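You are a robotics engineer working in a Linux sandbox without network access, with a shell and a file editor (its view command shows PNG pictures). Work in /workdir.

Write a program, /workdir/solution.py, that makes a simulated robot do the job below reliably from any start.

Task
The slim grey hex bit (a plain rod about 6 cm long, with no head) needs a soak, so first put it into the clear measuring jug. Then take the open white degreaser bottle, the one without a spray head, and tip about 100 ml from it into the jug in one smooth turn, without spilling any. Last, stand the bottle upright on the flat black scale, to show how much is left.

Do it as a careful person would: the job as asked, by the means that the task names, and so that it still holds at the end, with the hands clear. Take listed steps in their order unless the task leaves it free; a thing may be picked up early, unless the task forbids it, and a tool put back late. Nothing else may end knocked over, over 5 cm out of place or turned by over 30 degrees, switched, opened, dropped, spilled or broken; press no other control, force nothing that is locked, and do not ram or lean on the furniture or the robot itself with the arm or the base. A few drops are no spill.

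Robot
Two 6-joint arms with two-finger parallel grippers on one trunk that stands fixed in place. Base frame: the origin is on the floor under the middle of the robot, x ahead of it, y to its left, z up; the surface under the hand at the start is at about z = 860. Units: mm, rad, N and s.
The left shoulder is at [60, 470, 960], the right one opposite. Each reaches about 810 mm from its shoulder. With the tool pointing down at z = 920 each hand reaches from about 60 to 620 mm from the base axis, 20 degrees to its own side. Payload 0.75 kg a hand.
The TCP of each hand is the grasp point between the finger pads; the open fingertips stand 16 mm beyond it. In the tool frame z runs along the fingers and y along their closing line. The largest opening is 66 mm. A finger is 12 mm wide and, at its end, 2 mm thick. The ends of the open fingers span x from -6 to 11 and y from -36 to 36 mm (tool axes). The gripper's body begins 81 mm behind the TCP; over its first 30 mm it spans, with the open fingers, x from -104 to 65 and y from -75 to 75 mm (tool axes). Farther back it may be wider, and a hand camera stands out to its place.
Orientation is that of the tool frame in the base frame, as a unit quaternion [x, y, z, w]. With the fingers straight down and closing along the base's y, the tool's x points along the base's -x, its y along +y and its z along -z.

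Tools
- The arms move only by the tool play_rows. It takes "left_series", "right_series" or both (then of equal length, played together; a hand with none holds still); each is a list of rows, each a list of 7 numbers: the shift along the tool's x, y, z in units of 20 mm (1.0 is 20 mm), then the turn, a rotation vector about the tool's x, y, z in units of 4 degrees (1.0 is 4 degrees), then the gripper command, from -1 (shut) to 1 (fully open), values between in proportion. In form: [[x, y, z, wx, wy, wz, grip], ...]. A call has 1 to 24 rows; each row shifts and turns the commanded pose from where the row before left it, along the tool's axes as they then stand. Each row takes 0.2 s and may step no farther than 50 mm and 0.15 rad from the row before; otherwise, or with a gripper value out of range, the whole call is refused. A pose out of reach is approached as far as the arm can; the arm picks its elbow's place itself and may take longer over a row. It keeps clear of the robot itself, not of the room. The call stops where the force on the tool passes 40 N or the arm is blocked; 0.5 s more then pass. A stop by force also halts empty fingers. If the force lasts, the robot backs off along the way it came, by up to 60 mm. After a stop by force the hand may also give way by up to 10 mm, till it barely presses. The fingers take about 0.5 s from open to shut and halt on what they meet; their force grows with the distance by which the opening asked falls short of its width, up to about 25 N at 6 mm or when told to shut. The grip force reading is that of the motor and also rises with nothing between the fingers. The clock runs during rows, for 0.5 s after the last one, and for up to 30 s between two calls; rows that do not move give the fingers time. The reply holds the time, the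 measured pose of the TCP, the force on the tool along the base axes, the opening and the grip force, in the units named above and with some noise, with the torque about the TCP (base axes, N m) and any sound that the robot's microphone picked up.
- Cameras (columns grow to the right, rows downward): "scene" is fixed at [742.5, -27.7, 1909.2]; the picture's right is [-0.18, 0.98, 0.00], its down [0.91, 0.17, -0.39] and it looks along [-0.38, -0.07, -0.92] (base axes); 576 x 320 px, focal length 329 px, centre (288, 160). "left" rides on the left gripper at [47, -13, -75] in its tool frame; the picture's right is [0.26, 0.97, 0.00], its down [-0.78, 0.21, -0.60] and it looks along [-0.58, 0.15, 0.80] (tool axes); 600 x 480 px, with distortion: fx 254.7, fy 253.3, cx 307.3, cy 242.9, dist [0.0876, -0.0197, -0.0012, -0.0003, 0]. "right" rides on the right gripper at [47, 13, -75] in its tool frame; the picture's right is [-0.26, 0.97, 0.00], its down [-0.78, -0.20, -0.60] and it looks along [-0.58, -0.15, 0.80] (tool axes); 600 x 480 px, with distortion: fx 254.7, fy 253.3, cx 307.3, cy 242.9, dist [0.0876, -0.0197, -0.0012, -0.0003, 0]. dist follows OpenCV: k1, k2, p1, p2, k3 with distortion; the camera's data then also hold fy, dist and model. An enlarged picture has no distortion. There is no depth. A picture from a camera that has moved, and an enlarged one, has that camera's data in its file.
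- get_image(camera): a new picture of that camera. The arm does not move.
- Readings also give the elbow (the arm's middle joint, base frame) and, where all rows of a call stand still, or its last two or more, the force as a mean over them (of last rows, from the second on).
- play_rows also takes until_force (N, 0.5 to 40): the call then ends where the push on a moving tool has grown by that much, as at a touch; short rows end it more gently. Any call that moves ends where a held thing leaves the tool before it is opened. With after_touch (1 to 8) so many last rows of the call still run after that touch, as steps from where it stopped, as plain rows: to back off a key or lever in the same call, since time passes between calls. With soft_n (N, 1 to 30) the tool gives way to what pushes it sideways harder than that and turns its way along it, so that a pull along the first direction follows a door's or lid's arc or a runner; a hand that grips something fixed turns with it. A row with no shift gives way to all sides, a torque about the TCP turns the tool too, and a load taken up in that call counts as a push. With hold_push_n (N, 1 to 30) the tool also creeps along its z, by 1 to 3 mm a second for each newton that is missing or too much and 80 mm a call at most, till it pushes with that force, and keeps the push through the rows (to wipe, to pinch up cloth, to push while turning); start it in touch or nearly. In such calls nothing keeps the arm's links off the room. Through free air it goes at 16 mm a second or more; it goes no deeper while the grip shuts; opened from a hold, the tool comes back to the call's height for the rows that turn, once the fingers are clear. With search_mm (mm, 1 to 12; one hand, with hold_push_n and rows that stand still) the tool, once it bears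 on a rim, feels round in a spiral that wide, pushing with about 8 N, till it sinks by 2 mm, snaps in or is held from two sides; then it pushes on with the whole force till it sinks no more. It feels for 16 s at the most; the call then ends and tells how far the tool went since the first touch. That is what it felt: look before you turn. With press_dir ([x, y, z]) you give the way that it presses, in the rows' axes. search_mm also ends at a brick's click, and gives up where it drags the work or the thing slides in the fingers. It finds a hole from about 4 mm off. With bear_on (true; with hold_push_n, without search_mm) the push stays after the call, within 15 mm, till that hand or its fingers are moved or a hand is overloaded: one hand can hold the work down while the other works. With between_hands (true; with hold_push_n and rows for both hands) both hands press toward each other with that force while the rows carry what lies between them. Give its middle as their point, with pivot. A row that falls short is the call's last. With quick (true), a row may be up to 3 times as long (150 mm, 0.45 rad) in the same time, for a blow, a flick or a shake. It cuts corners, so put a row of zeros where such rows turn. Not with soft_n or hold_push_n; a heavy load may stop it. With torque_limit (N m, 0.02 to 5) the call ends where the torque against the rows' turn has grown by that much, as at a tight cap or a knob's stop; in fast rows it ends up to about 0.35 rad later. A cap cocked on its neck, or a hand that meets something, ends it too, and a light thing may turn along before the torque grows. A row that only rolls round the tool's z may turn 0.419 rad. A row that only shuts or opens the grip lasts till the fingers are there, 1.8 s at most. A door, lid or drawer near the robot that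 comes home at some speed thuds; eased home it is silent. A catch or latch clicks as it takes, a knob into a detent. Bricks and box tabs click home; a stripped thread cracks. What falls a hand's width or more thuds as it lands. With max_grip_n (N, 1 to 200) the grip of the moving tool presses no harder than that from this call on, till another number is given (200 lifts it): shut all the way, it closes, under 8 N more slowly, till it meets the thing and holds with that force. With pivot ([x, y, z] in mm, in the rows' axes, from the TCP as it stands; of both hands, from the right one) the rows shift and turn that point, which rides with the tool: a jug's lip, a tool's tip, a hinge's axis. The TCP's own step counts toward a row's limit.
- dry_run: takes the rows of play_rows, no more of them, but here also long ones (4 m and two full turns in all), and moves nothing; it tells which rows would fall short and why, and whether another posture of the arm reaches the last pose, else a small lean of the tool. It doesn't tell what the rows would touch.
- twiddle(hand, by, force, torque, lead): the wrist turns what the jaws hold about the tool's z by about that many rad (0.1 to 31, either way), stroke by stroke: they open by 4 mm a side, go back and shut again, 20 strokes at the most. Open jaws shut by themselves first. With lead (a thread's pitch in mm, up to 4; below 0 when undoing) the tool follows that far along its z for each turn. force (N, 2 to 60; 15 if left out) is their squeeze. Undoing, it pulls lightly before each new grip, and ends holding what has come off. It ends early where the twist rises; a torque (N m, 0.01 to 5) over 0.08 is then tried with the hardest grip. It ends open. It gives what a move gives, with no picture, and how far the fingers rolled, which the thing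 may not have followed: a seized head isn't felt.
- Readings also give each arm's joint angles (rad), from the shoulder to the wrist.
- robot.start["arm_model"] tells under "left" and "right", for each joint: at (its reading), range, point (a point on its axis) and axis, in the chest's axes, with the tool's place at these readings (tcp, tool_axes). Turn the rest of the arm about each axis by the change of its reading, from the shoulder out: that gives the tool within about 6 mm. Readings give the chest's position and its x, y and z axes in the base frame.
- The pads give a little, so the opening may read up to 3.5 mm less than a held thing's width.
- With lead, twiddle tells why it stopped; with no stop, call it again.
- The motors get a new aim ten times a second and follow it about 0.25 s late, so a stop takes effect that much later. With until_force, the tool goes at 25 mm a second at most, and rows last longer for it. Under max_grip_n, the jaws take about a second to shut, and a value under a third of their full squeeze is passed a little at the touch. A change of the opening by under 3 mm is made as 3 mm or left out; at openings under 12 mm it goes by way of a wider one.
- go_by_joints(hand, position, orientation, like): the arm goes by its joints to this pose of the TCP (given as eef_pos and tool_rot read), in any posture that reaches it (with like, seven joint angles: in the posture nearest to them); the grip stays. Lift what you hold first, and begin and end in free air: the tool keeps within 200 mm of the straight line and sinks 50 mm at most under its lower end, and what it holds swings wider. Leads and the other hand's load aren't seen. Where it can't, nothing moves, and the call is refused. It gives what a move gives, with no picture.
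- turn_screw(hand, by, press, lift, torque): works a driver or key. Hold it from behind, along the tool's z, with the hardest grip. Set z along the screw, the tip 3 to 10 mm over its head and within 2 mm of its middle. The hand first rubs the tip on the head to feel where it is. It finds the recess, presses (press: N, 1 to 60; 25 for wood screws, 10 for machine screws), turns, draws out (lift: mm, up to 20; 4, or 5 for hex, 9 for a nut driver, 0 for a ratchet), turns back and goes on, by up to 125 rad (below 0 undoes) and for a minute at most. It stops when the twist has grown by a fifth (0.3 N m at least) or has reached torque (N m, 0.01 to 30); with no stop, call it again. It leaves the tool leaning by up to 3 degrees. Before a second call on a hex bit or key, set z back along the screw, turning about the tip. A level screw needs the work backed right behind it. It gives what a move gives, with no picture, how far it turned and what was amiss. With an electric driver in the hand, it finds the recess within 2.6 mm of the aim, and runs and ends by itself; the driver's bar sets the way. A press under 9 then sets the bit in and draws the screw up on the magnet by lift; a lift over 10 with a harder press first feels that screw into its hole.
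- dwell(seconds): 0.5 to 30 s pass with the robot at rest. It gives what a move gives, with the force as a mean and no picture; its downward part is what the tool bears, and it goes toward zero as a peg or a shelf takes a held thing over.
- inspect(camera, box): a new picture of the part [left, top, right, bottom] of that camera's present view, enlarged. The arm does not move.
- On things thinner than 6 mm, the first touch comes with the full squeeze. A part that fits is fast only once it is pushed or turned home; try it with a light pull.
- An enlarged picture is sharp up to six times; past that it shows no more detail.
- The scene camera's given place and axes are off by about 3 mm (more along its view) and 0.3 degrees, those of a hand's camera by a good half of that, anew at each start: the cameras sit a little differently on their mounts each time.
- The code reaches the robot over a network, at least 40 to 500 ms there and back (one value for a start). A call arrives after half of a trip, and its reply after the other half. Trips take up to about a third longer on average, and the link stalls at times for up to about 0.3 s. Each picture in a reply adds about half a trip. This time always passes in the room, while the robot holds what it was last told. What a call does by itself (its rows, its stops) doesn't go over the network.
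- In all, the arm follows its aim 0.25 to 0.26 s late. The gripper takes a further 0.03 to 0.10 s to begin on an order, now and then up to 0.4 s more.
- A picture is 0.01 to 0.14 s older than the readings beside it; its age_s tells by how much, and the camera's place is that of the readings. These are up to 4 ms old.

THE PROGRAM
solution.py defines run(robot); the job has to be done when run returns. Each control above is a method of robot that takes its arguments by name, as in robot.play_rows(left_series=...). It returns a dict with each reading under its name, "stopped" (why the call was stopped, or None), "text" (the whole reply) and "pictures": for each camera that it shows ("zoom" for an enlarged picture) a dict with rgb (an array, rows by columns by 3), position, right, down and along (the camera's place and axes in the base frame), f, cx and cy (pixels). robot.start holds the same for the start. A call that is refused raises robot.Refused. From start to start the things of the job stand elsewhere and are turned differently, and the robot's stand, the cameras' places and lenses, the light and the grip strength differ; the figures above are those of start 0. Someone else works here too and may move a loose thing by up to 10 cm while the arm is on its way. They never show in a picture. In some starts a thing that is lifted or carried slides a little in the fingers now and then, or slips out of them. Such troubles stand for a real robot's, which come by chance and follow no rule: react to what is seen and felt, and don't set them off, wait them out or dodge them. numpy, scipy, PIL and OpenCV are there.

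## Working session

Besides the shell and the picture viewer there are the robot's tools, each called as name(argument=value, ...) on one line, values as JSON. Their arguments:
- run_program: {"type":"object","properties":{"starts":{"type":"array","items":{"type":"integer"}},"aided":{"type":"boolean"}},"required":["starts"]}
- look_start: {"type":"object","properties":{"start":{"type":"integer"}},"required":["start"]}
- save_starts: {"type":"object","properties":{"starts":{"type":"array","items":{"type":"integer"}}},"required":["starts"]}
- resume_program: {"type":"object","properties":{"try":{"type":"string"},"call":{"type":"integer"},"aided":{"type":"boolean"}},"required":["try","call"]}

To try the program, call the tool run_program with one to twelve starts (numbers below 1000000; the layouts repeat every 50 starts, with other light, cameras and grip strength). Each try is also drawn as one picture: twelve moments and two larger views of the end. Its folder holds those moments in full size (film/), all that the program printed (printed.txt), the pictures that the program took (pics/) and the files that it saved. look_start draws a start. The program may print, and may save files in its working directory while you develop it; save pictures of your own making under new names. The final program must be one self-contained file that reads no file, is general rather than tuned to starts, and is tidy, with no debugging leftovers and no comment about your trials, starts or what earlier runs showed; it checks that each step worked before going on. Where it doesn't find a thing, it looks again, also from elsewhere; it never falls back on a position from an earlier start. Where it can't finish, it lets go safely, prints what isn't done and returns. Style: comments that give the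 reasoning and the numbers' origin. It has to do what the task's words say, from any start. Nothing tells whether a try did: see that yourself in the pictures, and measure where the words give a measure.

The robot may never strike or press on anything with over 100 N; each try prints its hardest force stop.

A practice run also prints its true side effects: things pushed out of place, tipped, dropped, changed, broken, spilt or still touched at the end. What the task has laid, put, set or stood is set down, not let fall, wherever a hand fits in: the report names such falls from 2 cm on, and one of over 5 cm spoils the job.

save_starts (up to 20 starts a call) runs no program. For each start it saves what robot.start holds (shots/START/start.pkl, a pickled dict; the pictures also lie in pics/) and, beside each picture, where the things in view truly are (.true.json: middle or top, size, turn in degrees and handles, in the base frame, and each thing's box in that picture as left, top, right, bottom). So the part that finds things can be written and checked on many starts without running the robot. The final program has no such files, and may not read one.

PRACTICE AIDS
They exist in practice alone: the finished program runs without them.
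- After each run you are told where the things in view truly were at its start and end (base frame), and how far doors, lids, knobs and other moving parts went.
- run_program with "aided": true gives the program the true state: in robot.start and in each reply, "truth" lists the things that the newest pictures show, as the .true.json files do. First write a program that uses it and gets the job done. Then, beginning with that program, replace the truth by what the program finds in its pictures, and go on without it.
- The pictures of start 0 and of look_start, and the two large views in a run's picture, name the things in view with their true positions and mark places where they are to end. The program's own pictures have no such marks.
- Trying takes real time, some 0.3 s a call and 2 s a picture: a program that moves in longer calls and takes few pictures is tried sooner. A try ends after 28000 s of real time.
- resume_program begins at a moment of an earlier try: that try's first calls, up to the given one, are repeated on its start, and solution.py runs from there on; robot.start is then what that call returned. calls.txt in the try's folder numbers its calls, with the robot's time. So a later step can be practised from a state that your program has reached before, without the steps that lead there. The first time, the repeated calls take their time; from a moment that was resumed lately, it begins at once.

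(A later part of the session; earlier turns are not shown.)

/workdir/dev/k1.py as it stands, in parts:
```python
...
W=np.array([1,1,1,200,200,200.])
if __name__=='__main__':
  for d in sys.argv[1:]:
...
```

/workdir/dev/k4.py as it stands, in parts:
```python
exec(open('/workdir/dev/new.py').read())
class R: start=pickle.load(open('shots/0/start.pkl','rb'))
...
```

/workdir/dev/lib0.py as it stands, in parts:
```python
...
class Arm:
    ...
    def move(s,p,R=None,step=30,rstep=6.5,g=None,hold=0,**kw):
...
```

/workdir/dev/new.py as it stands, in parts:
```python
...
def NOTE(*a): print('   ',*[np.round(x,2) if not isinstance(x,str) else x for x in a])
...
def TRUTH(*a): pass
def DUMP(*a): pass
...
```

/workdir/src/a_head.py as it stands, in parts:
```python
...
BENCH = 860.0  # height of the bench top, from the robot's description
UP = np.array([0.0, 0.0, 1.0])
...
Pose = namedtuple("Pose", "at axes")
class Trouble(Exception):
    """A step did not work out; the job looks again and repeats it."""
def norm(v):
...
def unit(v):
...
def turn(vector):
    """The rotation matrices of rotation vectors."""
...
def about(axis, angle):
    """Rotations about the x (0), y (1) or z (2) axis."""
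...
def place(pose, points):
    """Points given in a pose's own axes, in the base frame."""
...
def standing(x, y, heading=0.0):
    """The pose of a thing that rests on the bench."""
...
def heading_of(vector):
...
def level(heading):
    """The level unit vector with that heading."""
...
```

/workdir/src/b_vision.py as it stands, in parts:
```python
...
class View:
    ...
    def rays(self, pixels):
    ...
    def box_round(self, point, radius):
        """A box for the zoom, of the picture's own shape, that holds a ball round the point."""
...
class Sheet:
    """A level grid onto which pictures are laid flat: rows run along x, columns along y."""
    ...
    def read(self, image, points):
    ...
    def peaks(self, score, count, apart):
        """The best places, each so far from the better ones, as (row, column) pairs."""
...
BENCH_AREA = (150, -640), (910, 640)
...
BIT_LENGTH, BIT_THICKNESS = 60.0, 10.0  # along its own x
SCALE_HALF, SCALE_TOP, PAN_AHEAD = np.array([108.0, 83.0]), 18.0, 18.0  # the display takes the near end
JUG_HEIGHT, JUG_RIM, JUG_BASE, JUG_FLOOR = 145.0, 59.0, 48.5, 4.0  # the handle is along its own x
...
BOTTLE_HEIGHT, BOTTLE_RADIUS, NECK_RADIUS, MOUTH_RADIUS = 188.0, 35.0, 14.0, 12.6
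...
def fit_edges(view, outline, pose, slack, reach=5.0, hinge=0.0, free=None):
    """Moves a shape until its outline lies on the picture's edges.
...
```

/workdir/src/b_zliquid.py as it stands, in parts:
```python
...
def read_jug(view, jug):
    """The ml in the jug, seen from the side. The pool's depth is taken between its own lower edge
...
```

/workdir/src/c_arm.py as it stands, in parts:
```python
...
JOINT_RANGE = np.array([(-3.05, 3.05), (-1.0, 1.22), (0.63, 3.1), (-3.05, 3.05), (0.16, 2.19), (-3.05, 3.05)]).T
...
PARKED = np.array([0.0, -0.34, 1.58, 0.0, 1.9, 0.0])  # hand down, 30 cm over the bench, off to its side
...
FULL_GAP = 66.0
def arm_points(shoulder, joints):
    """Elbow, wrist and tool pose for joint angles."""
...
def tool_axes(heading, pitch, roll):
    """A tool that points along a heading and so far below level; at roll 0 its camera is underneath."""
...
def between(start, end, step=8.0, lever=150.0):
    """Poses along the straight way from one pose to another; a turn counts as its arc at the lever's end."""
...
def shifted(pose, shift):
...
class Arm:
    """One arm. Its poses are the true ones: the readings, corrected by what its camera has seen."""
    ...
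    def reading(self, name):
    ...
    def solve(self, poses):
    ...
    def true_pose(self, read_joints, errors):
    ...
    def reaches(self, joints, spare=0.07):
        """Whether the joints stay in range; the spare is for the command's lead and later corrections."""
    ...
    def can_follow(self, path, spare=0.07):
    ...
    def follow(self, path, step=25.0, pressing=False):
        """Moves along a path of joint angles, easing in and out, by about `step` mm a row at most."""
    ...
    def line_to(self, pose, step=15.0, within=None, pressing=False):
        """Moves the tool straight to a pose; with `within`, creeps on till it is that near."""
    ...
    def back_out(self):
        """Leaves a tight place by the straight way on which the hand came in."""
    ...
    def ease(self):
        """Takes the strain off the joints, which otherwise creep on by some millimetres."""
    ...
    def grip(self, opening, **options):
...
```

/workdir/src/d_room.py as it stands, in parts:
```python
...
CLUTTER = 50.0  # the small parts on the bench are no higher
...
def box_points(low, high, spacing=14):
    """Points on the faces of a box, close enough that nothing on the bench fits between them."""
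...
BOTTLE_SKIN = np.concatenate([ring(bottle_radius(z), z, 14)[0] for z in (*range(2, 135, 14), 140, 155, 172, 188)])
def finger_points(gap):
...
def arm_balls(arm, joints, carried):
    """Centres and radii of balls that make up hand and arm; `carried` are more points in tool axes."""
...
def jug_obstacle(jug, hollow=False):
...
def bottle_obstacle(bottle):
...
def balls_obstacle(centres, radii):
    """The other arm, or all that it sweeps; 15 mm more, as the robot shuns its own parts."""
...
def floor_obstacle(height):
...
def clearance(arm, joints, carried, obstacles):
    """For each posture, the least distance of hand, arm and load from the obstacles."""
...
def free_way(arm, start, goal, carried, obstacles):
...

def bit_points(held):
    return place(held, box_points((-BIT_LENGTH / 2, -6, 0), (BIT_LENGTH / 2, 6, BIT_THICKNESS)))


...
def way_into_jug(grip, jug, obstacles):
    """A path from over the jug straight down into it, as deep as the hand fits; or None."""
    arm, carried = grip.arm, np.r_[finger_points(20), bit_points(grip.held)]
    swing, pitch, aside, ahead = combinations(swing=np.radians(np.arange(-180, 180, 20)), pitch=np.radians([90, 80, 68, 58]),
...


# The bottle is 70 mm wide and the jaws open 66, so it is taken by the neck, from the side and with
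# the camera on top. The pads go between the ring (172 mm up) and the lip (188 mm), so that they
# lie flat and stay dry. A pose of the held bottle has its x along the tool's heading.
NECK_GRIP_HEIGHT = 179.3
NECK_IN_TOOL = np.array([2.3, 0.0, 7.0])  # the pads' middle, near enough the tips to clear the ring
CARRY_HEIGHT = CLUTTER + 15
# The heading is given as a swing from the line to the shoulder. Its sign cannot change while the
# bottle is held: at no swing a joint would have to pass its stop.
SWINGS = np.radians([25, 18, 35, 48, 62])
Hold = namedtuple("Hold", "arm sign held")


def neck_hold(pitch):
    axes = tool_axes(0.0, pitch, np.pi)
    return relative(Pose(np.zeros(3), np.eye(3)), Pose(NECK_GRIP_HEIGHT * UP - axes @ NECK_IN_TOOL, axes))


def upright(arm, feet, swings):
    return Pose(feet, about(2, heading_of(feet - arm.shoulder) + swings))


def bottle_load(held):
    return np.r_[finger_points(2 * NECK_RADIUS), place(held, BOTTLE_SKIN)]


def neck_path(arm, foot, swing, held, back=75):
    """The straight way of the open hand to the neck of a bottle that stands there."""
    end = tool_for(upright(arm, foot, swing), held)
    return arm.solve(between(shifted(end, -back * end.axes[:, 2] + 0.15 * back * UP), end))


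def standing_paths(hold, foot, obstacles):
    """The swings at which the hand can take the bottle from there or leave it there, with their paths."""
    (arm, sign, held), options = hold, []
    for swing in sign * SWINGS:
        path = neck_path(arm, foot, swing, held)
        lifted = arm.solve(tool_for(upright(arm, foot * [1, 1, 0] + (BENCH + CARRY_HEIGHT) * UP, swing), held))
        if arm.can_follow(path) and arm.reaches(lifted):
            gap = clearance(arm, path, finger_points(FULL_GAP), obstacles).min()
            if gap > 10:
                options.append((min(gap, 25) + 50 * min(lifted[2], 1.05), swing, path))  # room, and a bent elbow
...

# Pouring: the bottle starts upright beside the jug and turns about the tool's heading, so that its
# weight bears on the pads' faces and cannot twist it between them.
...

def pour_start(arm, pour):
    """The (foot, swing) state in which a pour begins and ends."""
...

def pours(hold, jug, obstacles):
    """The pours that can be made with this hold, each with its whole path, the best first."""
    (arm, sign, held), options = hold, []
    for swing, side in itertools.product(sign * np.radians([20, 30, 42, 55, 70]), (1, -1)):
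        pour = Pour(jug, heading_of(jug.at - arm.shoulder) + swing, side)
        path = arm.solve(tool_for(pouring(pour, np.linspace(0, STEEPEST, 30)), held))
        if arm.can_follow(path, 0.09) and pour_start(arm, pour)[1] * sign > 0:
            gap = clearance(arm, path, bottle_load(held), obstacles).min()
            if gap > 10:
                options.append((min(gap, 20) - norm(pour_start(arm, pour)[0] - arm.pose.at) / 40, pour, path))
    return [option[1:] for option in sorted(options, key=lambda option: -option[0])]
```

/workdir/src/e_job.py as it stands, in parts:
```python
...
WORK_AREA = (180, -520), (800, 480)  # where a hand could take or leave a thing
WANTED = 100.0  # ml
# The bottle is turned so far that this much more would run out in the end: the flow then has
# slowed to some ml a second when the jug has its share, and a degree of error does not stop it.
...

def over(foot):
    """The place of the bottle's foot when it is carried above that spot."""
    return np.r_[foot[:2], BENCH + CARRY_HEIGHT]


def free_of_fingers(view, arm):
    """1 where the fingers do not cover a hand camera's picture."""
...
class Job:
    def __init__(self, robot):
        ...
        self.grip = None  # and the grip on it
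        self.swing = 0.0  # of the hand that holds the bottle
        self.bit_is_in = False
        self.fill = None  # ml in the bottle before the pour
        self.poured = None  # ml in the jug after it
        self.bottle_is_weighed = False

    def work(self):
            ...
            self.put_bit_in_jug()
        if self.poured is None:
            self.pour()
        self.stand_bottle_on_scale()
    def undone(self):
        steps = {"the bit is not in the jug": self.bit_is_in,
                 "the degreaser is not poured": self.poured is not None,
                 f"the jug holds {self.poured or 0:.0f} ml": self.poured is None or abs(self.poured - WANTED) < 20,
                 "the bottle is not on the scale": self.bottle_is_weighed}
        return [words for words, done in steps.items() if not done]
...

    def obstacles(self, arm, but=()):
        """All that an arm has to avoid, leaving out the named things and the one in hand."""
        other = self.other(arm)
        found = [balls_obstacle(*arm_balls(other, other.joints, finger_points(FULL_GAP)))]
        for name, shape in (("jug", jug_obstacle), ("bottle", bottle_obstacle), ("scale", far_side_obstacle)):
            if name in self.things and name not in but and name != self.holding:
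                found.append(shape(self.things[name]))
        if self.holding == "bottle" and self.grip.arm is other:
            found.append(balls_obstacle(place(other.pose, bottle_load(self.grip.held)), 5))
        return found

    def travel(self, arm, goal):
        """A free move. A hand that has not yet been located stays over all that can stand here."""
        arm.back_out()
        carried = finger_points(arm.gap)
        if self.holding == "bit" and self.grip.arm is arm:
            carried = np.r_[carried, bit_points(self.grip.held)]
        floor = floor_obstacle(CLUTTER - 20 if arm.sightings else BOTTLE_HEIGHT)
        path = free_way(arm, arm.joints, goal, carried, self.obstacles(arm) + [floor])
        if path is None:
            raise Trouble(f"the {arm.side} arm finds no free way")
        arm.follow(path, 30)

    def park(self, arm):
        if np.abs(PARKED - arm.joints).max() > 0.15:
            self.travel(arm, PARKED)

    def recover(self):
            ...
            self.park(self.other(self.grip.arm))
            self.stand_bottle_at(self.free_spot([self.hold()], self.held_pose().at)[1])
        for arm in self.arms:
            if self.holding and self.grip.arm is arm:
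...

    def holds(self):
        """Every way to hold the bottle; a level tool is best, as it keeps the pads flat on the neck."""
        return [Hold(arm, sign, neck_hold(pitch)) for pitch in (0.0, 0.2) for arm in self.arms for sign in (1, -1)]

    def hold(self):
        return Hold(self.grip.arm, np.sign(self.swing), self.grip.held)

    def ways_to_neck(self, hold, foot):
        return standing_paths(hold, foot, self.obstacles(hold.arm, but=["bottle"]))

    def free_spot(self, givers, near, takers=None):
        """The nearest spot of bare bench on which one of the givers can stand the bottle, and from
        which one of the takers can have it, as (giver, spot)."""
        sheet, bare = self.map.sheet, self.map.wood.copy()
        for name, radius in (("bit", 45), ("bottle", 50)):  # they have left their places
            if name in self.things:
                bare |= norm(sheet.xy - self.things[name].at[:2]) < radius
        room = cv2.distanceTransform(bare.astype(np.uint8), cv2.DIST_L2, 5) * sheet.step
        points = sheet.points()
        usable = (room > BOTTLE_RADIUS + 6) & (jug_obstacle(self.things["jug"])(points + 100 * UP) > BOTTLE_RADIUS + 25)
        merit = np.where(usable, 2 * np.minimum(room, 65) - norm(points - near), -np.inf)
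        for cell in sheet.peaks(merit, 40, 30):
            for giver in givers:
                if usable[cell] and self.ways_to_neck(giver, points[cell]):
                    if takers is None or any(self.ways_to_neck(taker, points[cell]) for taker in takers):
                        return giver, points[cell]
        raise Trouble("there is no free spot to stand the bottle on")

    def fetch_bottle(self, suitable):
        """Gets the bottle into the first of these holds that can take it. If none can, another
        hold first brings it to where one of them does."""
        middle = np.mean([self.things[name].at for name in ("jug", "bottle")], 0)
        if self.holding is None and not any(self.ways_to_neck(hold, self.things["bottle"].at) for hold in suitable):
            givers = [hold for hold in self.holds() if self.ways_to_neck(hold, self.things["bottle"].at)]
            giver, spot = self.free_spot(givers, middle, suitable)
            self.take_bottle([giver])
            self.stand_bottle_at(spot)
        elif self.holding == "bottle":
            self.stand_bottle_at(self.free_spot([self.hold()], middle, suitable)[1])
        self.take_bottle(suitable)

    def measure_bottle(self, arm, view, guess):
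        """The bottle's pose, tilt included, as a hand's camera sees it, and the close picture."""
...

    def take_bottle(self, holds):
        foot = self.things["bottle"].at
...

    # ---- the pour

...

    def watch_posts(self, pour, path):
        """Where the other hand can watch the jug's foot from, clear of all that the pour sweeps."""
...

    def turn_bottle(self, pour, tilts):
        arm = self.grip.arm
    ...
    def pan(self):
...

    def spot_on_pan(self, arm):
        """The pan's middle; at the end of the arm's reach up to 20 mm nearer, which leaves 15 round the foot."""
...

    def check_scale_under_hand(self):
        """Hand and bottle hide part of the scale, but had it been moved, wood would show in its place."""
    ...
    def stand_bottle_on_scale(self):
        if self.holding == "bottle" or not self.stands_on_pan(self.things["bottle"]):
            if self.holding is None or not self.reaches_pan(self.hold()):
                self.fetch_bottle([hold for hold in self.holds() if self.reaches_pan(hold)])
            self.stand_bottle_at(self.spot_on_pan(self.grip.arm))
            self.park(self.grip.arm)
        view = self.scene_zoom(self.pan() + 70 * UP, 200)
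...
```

```bash
cd /workdir && cp -r src src_bak_020 && python3 - <<'EOF'
import re
p='src/d_room.py'; s=open(p).read()
a=s.index("# The bottle is 70 mm wide and the jaws open 66")
b=s.index("# Pouring: the bottle starts upright")
new='''# The bottle is 70 mm wide and the jaws open 66, so it is taken by the neck, from the side and with
# the camera on top. The pads go between the ring (172 mm up) and the lip (188 mm), so that they
# lie flat and stay dry. A pose of the held bottle has its x along the tool's heading.
NECK_GRIP_HEIGHT = 179.3
NECK_IN_TOOL = np.array([2.5, 0.0, 11.5])  # the pads are flat only from z = 8.5 to their tips at 16
CARRY_HEIGHT = CLUTTER + 15
# The heading is given as a swing from the line to the shoulder. Its sign cannot change while the
# bottle is held: at no swing a joint would have to pass its stop.
SWINGS = np.radians([25, 18, 35, 48, 62])
Hold = namedtuple("Hold", "arm sign pitch")
Goal = namedtuple("Goal", "hold pose pour post", defaults=(None, None))  # for a pour: whence it is watched
Trip = namedtuple("Trip", "goal start route")


def neck_hold(hold):
    """The bottle's pose in the tool's axes."""
    axes = tool_axes(0.0, hold.pitch, np.pi)
    return relative(Pose(np.zeros(3), np.eye(3)), Pose(NECK_GRIP_HEIGHT * UP - axes @ NECK_IN_TOOL, axes))


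def upright(arm, feet, swings):
    return Pose(feet, about(2, heading_of(feet - arm.shoulder) + swings))


def swing_of(arm, bottle):
    return heading_of(bottle.axes[:, 0] @ about(2, heading_of(bottle.at - arm.shoulder)))


def lifted(bottle, height=CARRY_HEIGHT):
    return Pose(np.r_[bottle.at[:2], BENCH + height], bottle.axes)


def bottle_load(held):
    return np.r_[finger_points(2 * NECK_RADIUS), place(held, BOTTLE_SKIN)]


def drawn_back(tool):
    """Where the open hand is clear of the neck; it rises a little, away from the bottle's shoulder."""
    return shifted(tool, -75 * tool.axes[:, 2] + 12 * UP)


def standing_poses(hold, foot, obstacles):
    """The poses in which the hand can take the bottle from that spot or leave it there, the best first."""
    arm, held, options = hold.arm, neck_hold(hold), []
    for swing in hold.sign * SWINGS:
        bottle = upright(arm, foot, swing)
        path = arm.solve(between(drawn_back(tool_for(bottle, held)), tool_for(bottle, held)))
        above = arm.solve(tool_for(lifted(bottle), held))
        if arm.can_follow(path) and arm.reaches(above):
            gap = clearance(arm, path, finger_points(FULL_GAP), obstacles).min()
            if gap > 10:
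                options.append((min(gap, 25) + 50 * min(above[2], 1.05), bottle))  # room, and a bent elbow
    return [bottle for _, bottle in sorted(options, key=lambda option: -option[0])]


def carry_route(hold, start, end, obstacles):
    """The upright bottle's poses from above one pose to above another: straight if that is clear,
    else with the least detour, and only as the last resort high enough to pass over the jug."""
    arm, held, a, b = hold.arm, neck_hold(hold), lifted(start).at, lifted(end).at
    across, rise = np.cross(UP, unit(b - a)), (JUG_HEIGHT + 35 - CARRY_HEIGHT) * UP
    routes = [[a, b]] + [[a, a + share * (b - a) + side * across, b]
                         for side in (50, -50, 100, -100, 160, -160, 230, -230) for share in (0.5, 0.2, 0.8)]
    routes += [[a, a + first * (b - a) + rise, a + last * (b - a) + rise, b] for first, last in ((0, 1), (0, 0.6), (0.4, 1))]
    for corners in routes:
        feet = np.concatenate([np.linspace(p, q, 4 + int(norm(q - p) / 12)) for p, q in zip(corners, corners[1:])])
        route = upright(arm, feet, np.linspace(swing_of(arm, start), swing_of(arm, end), len(feet)))
        path = arm.solve(tool_for(route, held))
        if arm.can_follow(path[3:], 0.04):  # the start itself has been reached, or was checked
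            gaps = clearance(arm, path, bottle_load(held), obstacles)
            if gaps.min() > max(min(18, gaps[0] - 3, gaps[-1] - 3), min(6, gaps[0] - 1)):
                return route
    return None


'''
s=s[:a]+new+s[b:]
a=s.index("def pour_start(arm, pour):")
s=s[:a]+'''def pours(hold, jug, obstacles):
    """The pours that can be made with this hold, as (clearance, pour, the arm's whole path)."""
    arm, held = hold.arm, neck_hold(hold)
    for swing, side in itertools.product(hold.sign * np.radians([20, 30, 42, 55, 70]), (1, -1)):
        pour = Pour(jug, heading_of(jug.at - arm.shoulder) + swing, side)
        path = arm.solve(tool_for(pouring(pour, np.linspace(0, STEEPEST, 30)), held))
        if arm.can_follow(path, 0.09) and swing_of(arm, pouring(pour, 0.0)) * hold.sign > 0:
            gap = clearance(arm, path, bottle_load(held), obstacles).min()
            if gap > 10:
                yield gap, pour, path


def watch_posts(watcher, jug, obstacles):
    """The postures from which a hand sees the jug's foot from the side, and not through the handle."""
    heading, distance, height = combinations(heading=np.radians(np.arange(0, 360, 15)),
                                             distance=(190, 240, 290), height=(100, 135))
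    eyes = jug.at + distance[:, None] * level(heading) + height[:, None] * UP
    return viewpoints(watcher, eyes[level(heading) @ jug.axes[:, 0] < 0.85], jug.at + 40 * UP,
                      obstacles + [floor_obstacle(CLUTTER)])


def post_for(pour, sweep, watcher, posts):
    """The best of the posts that is clear of all that the pour sweeps, with no bottle in its view; or None."""
    toward_bottle = unit(pouring(pour, 0.0).at - pour.jug.at)
    for post in posts:
        if unit(watcher.tool(post).at - pour.jug.at) @ toward_bottle < 0.5:
            if clearance(watcher, post, finger_points(FULL_GAP), [sweep]) > 25:
                return post
    return None
'''
open(p,'w').write(s)

p='src/e_job.py'; s=open(p).read()
# --- state
s=s.replace('''def over(foot):
    """The place of the bottle's foot when it is carried above that spot."""
    return np.r_[foot[:2], BENCH + CARRY_HEIGHT]


''','')
s=s.replace('''        self.swing = 0.0  # of the hand that holds the bottle
        self.bit_is_in = False
        self.fill = None  # ml in the bottle before the pour
        self.poured = None  # ml in the jug after it
''','''        self.hold = None  # for the bottle, the kind of grip as well
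        self.bit_is_in = False
        self.fill = None  # ml in the bottle, if known
        self.poured = 0.0  # ml in the jug
''')
s=s.replace('''        if self.poured is None:
            self.pour()''','''        if self.poured < WANTED - TOLERANCE:
            self.pour()''')
s=s.replace('''                 "the degreaser is not poured": self.poured is not None,
                 f"the jug holds {self.poured or 0:.0f} ml": self.poured is None or abs(self.poured - WANTED) < 20,
''','''                 f"the jug holds {self.poured:.0f} ml": abs(self.poured - WANTED) <= TOLERANCE,
''')
s=s.replace('''WANTED = 100.0  # ml
''','''WANTED, TOLERANCE = 100.0, 20.0  # ml
''')
a=s.index("    def obstacles(self, arm, but=()):"); b=s.index("    def park(self, arm):")
s=s[:a]+'''    def obstacles(self, arm, but=()):
        """All that an arm has to avoid while the other is parked, but the named things and the one in hand."""
        found = [balls_obstacle(*arm_balls(self.other(arm), PARKED, finger_points(FULL_GAP)))]
        for name, shape in (("jug", jug_obstacle), ("bottle", bottle_obstacle), ("scale", far_side_obstacle)):
            if name in self.things and name not in but and name != self.holding:
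                found.append(shape(self.things[name]))
        return found

    def load(self, arm):
        """Points on the fingers and on what they hold, in tool axes."""
        if self.holding is None or self.grip.arm is not arm:
            return finger_points(arm.gap)
        return {"bit": bit_load, "bottle": bottle_load}[self.holding](self.grip.held)

    def travel(self, arm, goal):
        """A free move. A hand that has not yet been located stays over all that can stand here."""
        arm.back_out()
        other = self.other(arm)
        obstacles = [balls_obstacle(*arm_balls(other, other.joints, self.load(other))), *self.obstacles(arm)[1:],
                     floor_obstacle(CLUTTER - 20 if arm.sightings else BOTTLE_HEIGHT)]
        path = free_way(arm, arm.joints, goal, self.load(arm), obstacles)
        if path is None:
            raise Trouble(f"the {arm.side} arm finds no free way")
        arm.follow(path, 30)

'''+s[b:]
s=s.replace('''            self.stand_bottle_at(self.free_spot([self.hold()], self.held_pose().at)[1])
''','''            self.stand_bottle_aside(self.held_pose().at)
''')
a=s.index("    def holds(self):"); b=s.index("    def measure_bottle(self")
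s=s[:a]+'''    def holds(self):
        """Every way to hold the bottle; a level tool is best, as it keeps the pads flat on the neck."""
        return [Hold(arm, sign, pitch) for pitch in (0.0, 0.2) for arm in self.arms for sign in (1, -1)]

    def stands(self, foot, holds):
        """The goals at which one of the holds has the bottle standing on that spot."""
        return [Goal(hold, pose) for hold in holds
                for pose in standing_poses(hold, foot, self.obstacles(hold.arm, but=["bottle"]))]

    def trip(self, starts, goals):
        """The way from one of the starts to the first of the goals that has one; or None."""
        for goal, start in itertools.product(goals, starts):
            if start.hold == goal.hold:
                route = carry_route(goal.hold, start.pose, goal.pose, self.obstacles(goal.hold.arm, but=["bottle"]))
                if route is not None:
                    return Trip(goal, start.pose, route)
        return None

    def starts(self):
        """How a trip can begin, as things are now."""
        if self.holding == "bottle":
            return [Goal(self.hold, self.held_pose())]
        return self.stands(self.things["bottle"].at, self.holds())

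    def free_spots(self, near):
        """Spots of bare bench with room for the bottle; near and roomy ones first."""
        sheet, bare = self.map.sheet, self.map.wood.copy()
        for name, radius in (("bit", 45), ("bottle", 50)):  # they leave their places
            if name in self.things:
                bare |= norm(sheet.xy - self.things[name].at[:2]) < radius
        room = cv2.distanceTransform(bare.astype(np.uint8), cv2.DIST_L2, 5) * sheet.step
        points = sheet.points()
        usable = (room > BOTTLE_RADIUS + 6) & (jug_obstacle(self.things["jug"])(points + 100 * UP) > BOTTLE_RADIUS + 25)
        merit = np.where(usable, 2 * np.minimum(room, 65) - norm(points - near), -np.inf)
        return [points[cell] for cell in sheet.peaks(merit, 60, 30) if usable[cell]]

    def stand_bottle_aside(self, near, goals=None):
        """Stands the bottle on a free spot; with goals, on one from which a trip leads on, and gives that."""
        starts = self.starts()
        for spot in self.free_spots(near):
            stands = self.stands(spot, self.holds())
            onward = goals and self.trip(stands, goals)
            if (onward or not goals) and (trip := self.trip(starts, stands)):
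                self.set_down(self.make(trip).pose)
                return onward
        raise Trouble("there is no free spot that the bottle can be brought to")

    def bring_bottle(self, goals):
        """Carries the bottle to one of the goals and gives that. If need be it changes holds on the way."""
        middle = np.mean([self.things[name].at for name in ("jug", "bottle")], 0)
        return self.make(self.trip(self.starts(), goals) or self.stand_bottle_aside(middle, goals))

    def make(self, trip):
        if self.holding is None:
            self.take_bottle(trip.goal.hold, trip.start)
        arm = self.grip.arm
        self.move_bottle(Pose(trip.route.at[0], trip.route.axes[0]))
        self.check_tall_things()
        arm.follow(arm.solve(tool_for(trip.route, self.grip.held)), 14)
        self.check_bottle_held()
        return trip.goal

'''+s[b:]
a=s.index("    def take_bottle(self, holds):"); b=s.index("    # ---- the pour")
s=s[:a]+'''    def take_bottle(self, hold, bottle):
        arm, held = hold.arm, neck_hold(hold)
        NOTE("take bottle", arm.side, np.degrees(swing_of(arm, bottle)), hold.pitch, bottle.at)
        outside = drawn_back(tool_for(bottle, held))
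        self.park(self.other(arm))
        self.calibrate(arm)
        self.travel(arm, arm.solve(outside))
        self.confirm("bottle", self.look(arm))
        arm.way_out = outside
        # Each look from nearer corrects the last; the pads have only 1.5 mm to spare up and down.
        for back, within in ((45, 3), (20, 1.5), (0, 1.0)):
            end = tool_for(bottle, held)
            arm.line_to(shifted(end, -back * end.axes[:, 2]), step=10, within=within)
            arm.ease()
            seen = self.measure_bottle(arm, self.look(arm), bottle)
            bottle = shifted(bottle, seen.at - bottle.at + NECK_GRIP_HEIGHT * (seen.axes[:, 2] - UP))
        for _ in range(3):
            miss = tool_for(bottle, held).at - arm.pose.at
            NOTE("neck miss", miss)
            if abs(miss[2]) < 0.9 and norm(miss) < 1.8:
                break
            arm.line_to(tool_for(bottle, held), within=0.8)
            arm.ease()
        arm.grip(2 * NECK_RADIUS + 12)  # shutting in two steps lets the pads meet the neck slowly
        arm.grip(0)
        NOTE("neck gap", arm.gap, arm.reading("grasp_force"))
        self.grip, self.hold, self.holding = Grip(arm, None, held), hold, "bottle"
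        self.check_held()
        arm.way_out = None
        self.move_bottle(shifted(bottle, 14 * UP), within=5)
        self.check_bottle_held()

    def held_pose(self):
        tool = self.grip.arm.pose
        return Pose(tool.at + tool.axes @ self.grip.held.at, tool.axes @ self.grip.held.axes)

    def move_bottle(self, pose, **options):
        self.grip.arm.line_to(tool_for(pose, self.grip.held), **{"step": 10, **options})

    def check_bottle_held(self):
        """Sees how the bottle hangs in the fingers now."""
        self.check_held()
        arm = self.grip.arm
        view = self.look(arm)
        self.grip = self.grip._replace(held=relative(self.measure_bottle(arm, view, self.held_pose()), arm.pose))
        NOTE("held", relative(arm.pose, self.held_pose()).at, self.held_pose().at, arm.gap)
        TRUTH(self, "held")

    def set_down(self, bottle):
        """Lowers the bottle into that pose, lets go and draws the hand back."""
        arm = self.grip.arm
        if bottle.at[2] > BENCH:
            self.check_scale_under_hand()
        self.move_bottle(shifted(bottle, 16 * UP), within=2.5)
        # The soft joints turn a few mm too low into a light push. The foot is down when it stays behind.
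        for depth in (6, 11, 16):
            self.move_bottle(shifted(bottle, -depth * UP), step=4, pressing=True)
            NOTE("down", depth, self.held_pose().at - bottle.at, arm.reading("force"))
            if self.held_pose().at[2] > bottle.at[2] - depth + 3.5:
                break
        TRUTH(self, "down")
        arm.ease()
        arm.grip(2 * NECK_RADIUS + 8)
        self.things["bottle"], self.holding, arm.way_out = bottle, None, drawn_back(arm.pose)
        arm.grip(FULL_GAP)
        arm.back_out()

'''+s[b:]
a=s.index("    def watch_posts(self, pour, path):"); b=s.index("    def turn_bottle(self")
s=s[:a]+'''    def pour_goals(self):
        """Where a pour can begin that the other hand can watch. Best are those from which the same
        hold goes on to the scale; then come a level tool, room to spare and a short way."""
        jug, options = self.things["jug"], []
        posts = {arm: watch_posts(arm, jug, self.obstacles(arm, but=["bottle"])) for arm in self.arms}
        pan_goals = self.pan_goals()
        for hold in self.holds():
            arm, watcher = hold.arm, self.other(hold.arm)
            for gap, pour, path in pours(hold, jug, self.obstacles(arm, but=["bottle"])):
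                sweep = balls_obstacle(*arm_balls(arm, path[::2], bottle_load(neck_hold(hold))))
                goal = Goal(hold, pouring(pour, 0.0), pour, post_for(pour, sweep, watcher, posts[watcher]))
                if goal.post is not None:
                    cost = norm(goal.pose.at - self.things["bottle"].at) / 40 - min(gap, 20)
                    options.append(((self.trip([goal], pan_goals) is None, hold.pitch, cost), goal))
        return [goal for _, goal in sorted(options, key=lambda option: option[0])]

    def pour(self):
        for arm in sorted(self.arms, key=lambda arm: -norm(arm.shoulder - self.things["bottle"].at)):
            self.park(self.other(arm))
            self.calibrate(arm)
        self.fill = self.fill or self.measure_fill()
        hold, start, pour, post = self.bring_bottle(self.pour_goals())
        arm, watcher = hold.arm, self.other(hold.arm)
        NOTE("pour", arm.side, np.degrees(pour.heading), pour.side, self.fill)
        self.travel(watcher, post)
        watcher.ease()
        view = self.look(watcher)
        jug, share = fit_edges(view, jug_outline, pour.jug, (3, 3, 3, 0.01, 0.01, 0.02), hinge=70,
                               free=free_of_fingers(view, watcher))
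        NOTE("watch", view.at - jug.at, jug.at - pour.jug.at, share)
        box = view.box_round(jug.at + 15 * UP, 62)
        gauge = lambda: read_jug(watcher.view(self.zoom(watcher.side, box)), jug)
        period = self.time_of(gauge)
        DUMP("empty", self, jug, view)
        self.check_bottle_held()
        self.move_bottle(start, within=3)
        if not self.seen_from_above("jug") and share < 0.4:
            raise Trouble("the jug is not to be seen")
        self.tip(pour, gauge, period)
        self.park(watcher)

'''+s[b:]
a=s.index("    def spot_on_pan(self, arm):"); b=s.index("    def check_scale_under_hand")
s=s[:a]+'''    def pan_goals(self):
        """The pan's middle; at the end of an arm's reach up to 20 mm nearer, which leaves 15 round the foot."""
        goals = []
        for hold in self.holds():
            back = (hold.arm.shoulder - self.pan()) * [1, 1, 0]
            goals += self.stands(self.pan() + unit(back) * np.clip(norm(back) - 680, 0, 20), [hold])
        return goals

'''+s[b:]
s=s.replace('''            if self.holding is None or not self.reaches_pan(self.hold()):
                self.fetch_bottle([hold for hold in self.holds() if self.reaches_pan(hold)])
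            self.stand_bottle_at(self.spot_on_pan(self.grip.arm))
''','''            self.set_down(self.bring_bottle(self.pan_goals()).pose)
''')
open(p,'w').write(s)

p='src/d_room.py'; s=open(p).read()
s=s.replace('''def bit_points(held):
    return place(held, box_points((-BIT_LENGTH / 2, -6, 0), (BIT_LENGTH / 2, 6, BIT_THICKNESS)))
''','''def bit_load(held):
    """Points on the bit and on the fingers, as these are when they have let it go."""
    return np.r_[finger_points(20), place(held, box_points((-BIT_LENGTH / 2, -6, 0), (BIT_LENGTH / 2, 6, BIT_THICKNESS)))]
''').replace("arm, carried = grip.arm, np.r_[finger_points(20), bit_points(grip.held)]","arm, carried = grip.arm, bit_load(grip.held)")
open(p,'w').write(s)
EOF
python3 - <<'EOF'
import pickle,numpy as np
np.set_printoptions(precision=0,suppress=True,linewidth=150)
r,c=pickle.load(open('/workdir/dev/layouts.pkl','rb'))
print(np.array(r))
for k,v in c.items(): print(k,np.array(v))
EOF
```

```text
Traceback (most recent call last):
  File "<stdin>", line 4, in <module>
ValueError: setting an array element with a sequence. The requested array has an inhomogeneous shape after 2 dimensions. The detected shape was (20, 4) + inhomogeneous part.
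```

```bash
cd /workdir && python3 - <<'EOF'
import pickle,numpy as np
np.set_printoptions(precision=0,suppress=True,linewidth=150)
r,c=pickle.load(open('/workdir/dev/layouts.pkl','rb'))
for i,x in enumerate(r): print(i,*[np.round(v) for v in x])
for k,v in c.items(): v=np.array(v); print(k,len(v),np.median(v,0),v[:,:2].std(0))
EOF
```

```text
0 [356. -50.] [368. 158.] 102.0 [ 476. -136.]
1 [356. -50.] [352. 129.] -35.0 [ 384. -130.]
2 [306. -50.] [362. 194.] -74.0 [ 303. -129.]
3 [306.  50.] [297. 216.] -147.0 [313. -65.]
4 [406.  50.] [408. 165.] 87.0 [ 503. -156.]
5 [306. -50.] [309. 153.] -39.0 [ 332. -141.]
6 [406.   0.] [465. 245.] 95.0 [ 518. -160.]
7 [ 306. -150.] [341.  -9.] 77.0 [ 439. -327.]
8 [306. -50.] [333.  92.] 157.0 [ 311. -188.]
9 [356.   0.] [423. 143.] 95.0 [ 390. -135.]
10 [306. -50.] [323. 206.] -128.0 [ 412. -109.]
11 [306. -50.] [337. 133.] 158.0 [ 429. -238.]
12 [356. -50.] [336. 168.] 100.0 [ 353. -175.]
13 [356.  50.] [368. 183.] -147.0 [408. -93.]
14 [ 306. -150.] [310.  45.] -18.0 [ 422. -200.]
15 [306. -50.] [310. 136.] -35.0 [ 378. -212.]
16 [356. -50.] [334. 140.] 71.0 [ 372. -177.]
17 [356.   0.] [312. 198.] -54.0 [446. -83.]
18 [356. -50.] [424.  88.] -93.0 [ 473. -148.]
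19 [356. -50.] [325.  39.] 6.0 [ 482. -208.]Traceback (most recent call last):
  File "<stdin>", line 5, in <module>
IndexError: too many indices for array: array is 1-dimensional, but 2 were indexed
```

```bash
cd /workdir && python3 - <<'EOF'
import pickle,numpy as np
np.set_printoptions(precision=0,suppress=True,linewidth=150)
r,c=pickle.load(open('/workdir/dev/layouts.pkl','rb'))
for k,v in c.items(): print(k,np.array(v))
EOF
python3 -c "
import pickle
s=pickle.load(open('/workdir/shots/3/start.pkl','rb')); print({k:v for k,v in s.items() if k not in ('pictures','arm_model','text')})"
```

```text
long hex bit [  0.   0. 865.  11.  10.  60. -90.]
degreaser bottle [ 120.  -86.  954.   70.   70.  188. -154.]
measuring jug [  9. 222. 932. 173. 120. 145. 102.]
paint brush [ 199. -510.  868.  185.   31.   17.  -86.]
grease tin [ 229. -310.  871.   85.   85.   22.  -90.]
handlebar stem [230. 544. 880. 140.  40.  40. -78.]
brake lever [ 182.  373.  868.   67.   35.   16. -165.]
spare seat post [ 282. -604.  874.  289.   54.   27.  -90.]
sanding block [ 244. -190.  875.  110.   62.   30.    0.]
bike bottle cap [ 394. -600. 1065.   60.   60.   48.  -82.]
spare crank arm [315. 514. 870. 204.  42.  20. -96.]
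greasy sprocket [234. 750. 863.  73.  71.   6. -90.]
cleaning brush [239. -90. 877.  95.  36.  34.  -5.]
{'stopped': None, 't': 0.0, 'left_eef_pos': [276.0, 222.8, 1213.2], 'left_tool_rot': [0.0, 1.0, 0.003, -0.002], 'left_force': [-0.8, -0.5, -0.2], 'left_moment': [0.02, 0.05, 0.04], 'left_finger_gap': 66.0, 'left_grasp_force': 0.0, 'left_joint angles': [0.853, 0.047, 0.0, 0.976, 0.0, 2.126, 0.852], 'left_elbow': [108.9, 414.0, 1257.0], 'right_eef_pos': [300.3, -470.2, 1158.0], 'right_tool_rot': [-0.001, 1.0, 0.0, -0.004], 'right_force': [-0.4, -0.5, -0.2], 'right_moment': [-0.05, -0.01, 0.02], 'right_finger_gap': 66.0, 'right_grasp_force': 0.1, 'right_joint angles': [0.0, -0.337, 0.0, 1.585, 0.0, 1.901, -0.002], 'right_elbow': [17.0, -470.0, 1262.8], 'chest position': [0.2, -0.1, 960.0], 'chest axes': [[1.0, 0.0, 0.0], [0.0, 1.0, 0.0], [0.0, 0.0, 1.0]]}
```

View /workdir/start0/pics/000_scene.png

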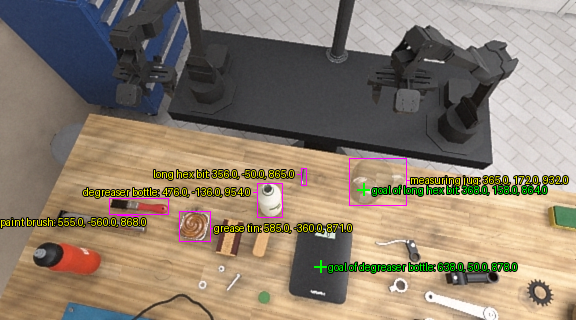

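```bash
cd /workdir && cat > dev/h.py <<'EOF'
# offline kinematic harness: python3 dev/h.py first last [disturb]
exec(open('/workdir/dev/new.py').read())
exec(open('/workdir/src/f_run.py').read())
import io,contextlib,traceback
ROWS,CL=pickle.load(open('/workdir/dev/layouts.pkl','rb'))
LOGS=[]
def NOTE(*a): LOGS.append(a)
class Refused(Exception): pass
class Fake:
    Refused=Refused
    def __init__(s,seed):
        s.rng=r=np.random.default_rng(seed)
        if seed<20: bit,jug,yaw,bot=[np.array(v) for v in ROWS[seed]]
        else:
            bit=np.array([r.choice([306,356,406],p=[.4,.4,.2]),r.choice([-150,-100,-50,0,50],p=[.12,.08,.45,.2,.15])],float)
            while 1:
                jug=bit+[r.uniform(-50,75),r.uniform(85,260)]; yaw=r.uniform(-180,180); bot=bit+[r.uniform(-10,140),r.uniform(-210,-48)]
                if DIST and r.random()<1:
                    d=r.uniform(40,100)*level(r.uniform(0,7))[:2]; k=r.integers(3)
                    if k==0: jug=jug+d
                    if k==1: bot=bot+d
                    s.db=d if k==2 else 0*d
                else: s.db=np.zeros(2)
                b=standing(*(bit+s.db)); P=place(b,box_points((-30,-5,0),(30,5,10)))
                J=jug_obstacle(standing(*jug,np.radians(yaw)))
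                if J(P).min()>12 and bottle_obstacle(standing(*bot))(P).min()>12 and J(place(standing(*bot),BOTTLE_SKIN)).min()>10 and min(jug[0]-50,bot[0]-35,b.at[0]-30)>bit[0]-95 and bot[0]<bit[0]+150 and jug[0]<bit[0]+100: break
        s.base=bit
        s.T=dict(bit=standing(*(bit+getattr(s,'db',0))),jug=standing(*jug,np.radians(yaw)),bottle=standing(*bot),scale=standing(*(bit+[264,100])))
        s.start={'pictures':{'scene':None},'stopped':None,'t':0.}
        s.err={k:r.normal(size=9)*Arm.LIKELY_ERRORS*0.9 for k in('left','right')}
        s.gap={'left':66.,'right':66.}; s.held=None; s.rows=0; s.minc={}
        for side,y in(('left',470),('right',-470)): s.put(side,arm_points(np.array([60,y,960.]),PARKED)[2])
        s.start=dict(s.start)
    def put(s,side,p):
        s.start=dict(s.start); s.start[side+'_eef_pos']=p.at; s.start[side+'_tool_rot']=Rotation.from_matrix(p.axes).as_quat(); s.start[side+'_finger_gap']=s.gap[side]
        s.start[side+'_force']=0; s.start[side+'_grasp_force']=0
    def true(s,arm): return arm.true_pose(arm.solve(arm.read_pose),s.err[arm.side])
    def play_rows(s,left_series=None,right_series=None,**o):
        side='left' if left_series else 'right'; arm=[a for a in s.job.arms if a.side==side][0]; other=s.job.other(arm)
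        p=Pose(np.array(s.start[side+'_eef_pos']),Rotation.from_quat(s.start[side+'_tool_rot']).as_matrix())
        qs=[]
        for row in left_series or right_series:
            assert norm(np.array(row[:3]))<=2.5 and norm(np.radians(row[3:6]))*4<=.15
            p=Pose(p.at+p.axes@np.array(row[:3])*20,p.axes@turn(np.radians(row[3:6])*4)); s.rows+=1; qs.append(arm.solve(p))
        qs=np.array(qs); tp=arm.true_pose(qs,s.err[side]); q=arm.solve(tp)
        if (qs[:,2]<0.55).any() or (qs<JOINT_RANGE[0]-.09).any() or (qs>JOINT_RANGE[1]+.03).any(): LOGS.append(('RANGE',side,qs.min(0),qs.max(0)))
        load=s.job.load(arm)
        obs={'jug':jug_obstacle(s.T['jug'],hollow=True),'other':balls_obstacle(*arm_balls(other,other.joints,s.job.load(other)))}
        if not(s.held and s.held[0]=='bottle') and arm.way_out is None: obs['bottle']=bottle_obstacle(s.T['bottle'])
        for k,f in obs.items():
            c=clearance(arm,q,load,[f]).min(); s.minc[k]=min(s.minc.get(k,99),c)
            if c<2: LOGS.append(('CLOSE',k,c))
        g=(row[6]+1)*33; tp=Pose(tp.at[-1],tp.axes[-1])
        if s.held and s.held[1]==side:
            n,_,h=s.held; s.T[n]=Pose(tp.at+tp.axes@h.at,tp.axes@h.axes)
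            if g>5:
                at=s.T[n].at.copy(); at[2]=BENCH+(SCALE_TOP if n=='bottle' and norm((at-s.T['scale'].at)[:2])<70 else 0); s.T[n]=Pose(at,np.eye(3)); s.held=None
        elif g<5:
            for n,z in(('bit',0),('bottle',179)):
                if norm(s.T[n].at+z*UP-tp.at)<40:
                    T=s.T[n] if n=='bit' else Pose(s.T[n].at,about(2,heading_of(tp.axes[:,2]))); s.held=(n,side,relative(T,tp))
        s.gap[side]={'bit':9.8,'bottle':27.5}[s.held[0]] if s.held and s.held[1]==side else g
        s.put(side,p); s.start['t']+=.2*len(qs)+.5
        return s.start
class FakeView:
    at=np.zeros(3)
    def box_round(s,*a): return None
class FakeMap:
    def __init__(m,R):
        m.sheet=Sheet(*BENCH_AREA,2); xy=m.sheet.xy-R.base; w=xy[...,0]>-97
        for k,v in CL.items():
            if k not in('long hex bit','degreaser bottle','measuring jug'):
                w&=~np.all(np.abs((xy-v[:2])@about(2,np.radians(v[6]))[:2,:2])<np.array(v[3:5])/2+4,-1)
        w&=~np.all(np.abs(xy-[264,100])<SCALE_HALF+4,-1); w&=xy[...,0]<300
        w&=norm(m.sheet.xy-R.T['jug'].at[:2])>75
        b=R.T['bottle'].at[:2]
        for t in np.linspace(0,.2,8): w&=norm(m.sheet.xy-(b+t*(b-[742,-28])))>40
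        m.wood=w
View=lambda p:FakeView()
def survey(s):
    for a in s.arms: s.park(a)
    s.map=FakeMap(s.robot)
    for k,v in s.robot.T.items():
        if k!=s.holding: s.things[k]=shifted(v,np.r_[s.robot.rng.normal(size=2)*.7,0])
def look(s,arm):
    arm.sightings.append(0); arm.errors=s.robot.err[arm.side]+s.robot.rng.normal(size=9)*Arm.LIKELY_ERRORS*.06; return FakeView()
def measure_bottle(s,arm,view,guess):
    r=relative(s.robot.T['bottle'],s.robot.true(arm)); p=arm.pose
    if s.holding: return Pose(p.at+p.axes@r.at+s.robot.rng.normal(size=3)*.4,turn(s.robot.rng.normal(size=3)*.005)@p.axes@r.axes)
    return Pose(p.at+p.axes@r.at+s.robot.rng.normal(size=3)*.4,guess.axes)
Job.survey=survey; Job.look=look; Job.measure_bottle=measure_bottle
for n in'check_tall_things confirm hand_zoom scene_zoom check_scale_under_hand zoom'.split(): setattr(Job,n,lambda s,*a,**k:None)
Job.seen_from_above=lambda s,n:True; Job.time_of=lambda s,g:.5
Arm.view=lambda s,p:None
def read_fill(*a): return 240
def read_jug(*a):
    R.vol+=8*(R.T['bottle'].axes[2,2]<.5); return R.vol
def find_bit(*a,**k): return R.T['bit']
def find_bottle(*a,**k): return R.T['bottle']
def fit_edges(v,o,p,*a,**k): return p,1.
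def free_of_fingers(*a): pass
time.sleep=lambda t:None
_init=Job.__init__
def init(s,robot):
    _init(s,robot); robot.job=s
    for a in s.arms: a.lead*=0
Job.__init__=init
DIST=len(sys.argv)>3 and sys.argv[3]=='d'
if __name__=='__main__':
  for seed in range(int(sys.argv[1]),int(sys.argv[2])):
    LOGS.clear(); R=Fake(seed); R.vol=0; T0=dict(R.T); t0=time.time(); out=io.StringIO()
    with contextlib.redirect_stdout(out):
        try: run(R)
        except Exception: print(traceback.format_exc())
    L=out.getvalue().strip().split('\n'); tr_=list(dict.fromkeys(l.split(': ',1)[1] if l.startswith('Attempt') else l for l in L[:-1]))
    print(seed,'OK ' if L[-1].startswith('Done') else 'FAIL',f"{time.time()-t0:.0f}s t{R.start['t']:.0f}",*[f"{k[:3]}{T0[k].at[:2].round().astype(int)}" for k in('bit','jug','bottle')],int(np.degrees(heading_of(T0['jug'].axes[:,0]))),
          ' '.join(f"{a[1][0]}{a[2]:.0f}{'p' if a[3] else ''}" if a[0]=='take bottle' else 'POUR' for a in LOGS if a[0] in('take bottle','pour')),{k:int(v) for k,v in R.minc.items() if v<8},{a[0] for a in LOGS if a[0] in('RANGE',)} or '',len(L)-1 or '',tr_ or '',flush=True)
EOF
python3 - <<'EOF'
exec(open('/workdir/dev/new.py').read())
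v=View(load('/workdir/start0/pics/000_scene'))
for u in ((303,148),(150,121),(450,170)):
    r=v.rays(np.array(u,float)); print(v.at+r*(BENCH-v.at[2])/r[2])
EOF
export OMP_NUM_THREADS=1 OPENBLAS_NUM_THREADS=1; (python3 dev/h.py 0 10 > /tmp/h0.txt 2>&1 &  python3 dev/h.py 10 20 > /tmp/h1.txt 2>&1; wait); cat /tmp/h0.txt /tmp/h1.txt | cut -c1-700
```

```text
[255.29 -61.85 860.  ]
[ 249.06 -626.37  860.  ]
[246.29 444.63 860.  ]
0 OK  4s t173 bit[356 -50] jug[368 158] bot[ 476 -136] 102 r-25 POUR l-62p {}   
/workdir/src/e_job.py:516: RuntimeWarning: invalid value encountered in arccos
  NOTE("tilt", np.degrees(tilts[-1]), np.degrees(np.arccos(self.held_pose().axes[2, 2])),
1 OK  4s t171 bit[356 -50] jug[352 129] bot[ 384 -130] -35 r25 POUR l-62p {}   
2 OK  4s t134 bit[306 -50] jug[362 194] bot[ 303 -129] -74 r-25 POUR {}   
3 OK  4s t130 bit[306  50] jug[297 216] bot[313 -65] -147 l-48 POUR {}   
4 OK  4s t175 bit[406  50] jug[408 165] bot[ 503 -156] 87 r-25 POUR l-48 {}   
5 OK  5s t136 bit[306 -50] jug[309 153] bot[ 332 -141] -39 l-48 POUR {}   
6 OK  4s t186 bit[406   0] jug[465 245] bot[ 518 -160] 95 r25 l25 POUR {}   
7 OK  3s t134 bit[ 306 -150] jug[341  -9] bot[ 439 -327] 77 r-25 POUR {}   
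8 OK  4s t131 bit[306 -50] jug[333  92] bot[ 311 -188] 157 r-25 POUR {}   
9 OK  4s t187 bit[356   0] jug[423 143] bot[ 390 -135] 95 r-25 POUR l-18p {}   
10 OK  5s t135 bit[306 -50] jug[323 206] bot[ 412 -109] -128 l-35 POUR {}   
11 OK  3s t123 bit[306 -50] jug[337 133] bot[ 429 -238] 158 r-25 POUR {}   
12 OK  4s t131 bit[356 -50] jug[336 168] bot[ 353 -175] 100 r-25 POUR {}   
/workdir/src/e_job.py:516: RuntimeWarning: invalid value encountered in arccos
  NOTE("tilt", np.degrees(tilts[-1]), np.degrees(np.arccos(self.held_pose().axes[2, 2])),
13 OK  4s t137 bit[356  50] jug[368 183] bot[408 -93] -147 l-48 POUR {}   
14 OK  4s t136 bit[ 306 -150] jug[310  45] bot[ 422 -200] -18 r-25 POUR {}   
15 OK  5s t130 bit[306 -50] jug[310 136] bot[ 378 -212] -35 r25 POUR {}   
16 OK  4s t152 bit[356 -50] jug[334 140] bot[ 372 -177] 71 l18 POUR {}   
17 OK  5s t137 bit[356   0] jug[312 198] bot[446 -83] -53 l-35 POUR {}   
18 OK  4s t181 bit[356 -50] jug[424  88] bot[ 473 -148] -92 r-25 POUR l-18p {}   
19 OK  5s t178 bit[356 -50] jug[325  39] bot[ 482 -208] 6 r-25 POUR l-48 {}   
```

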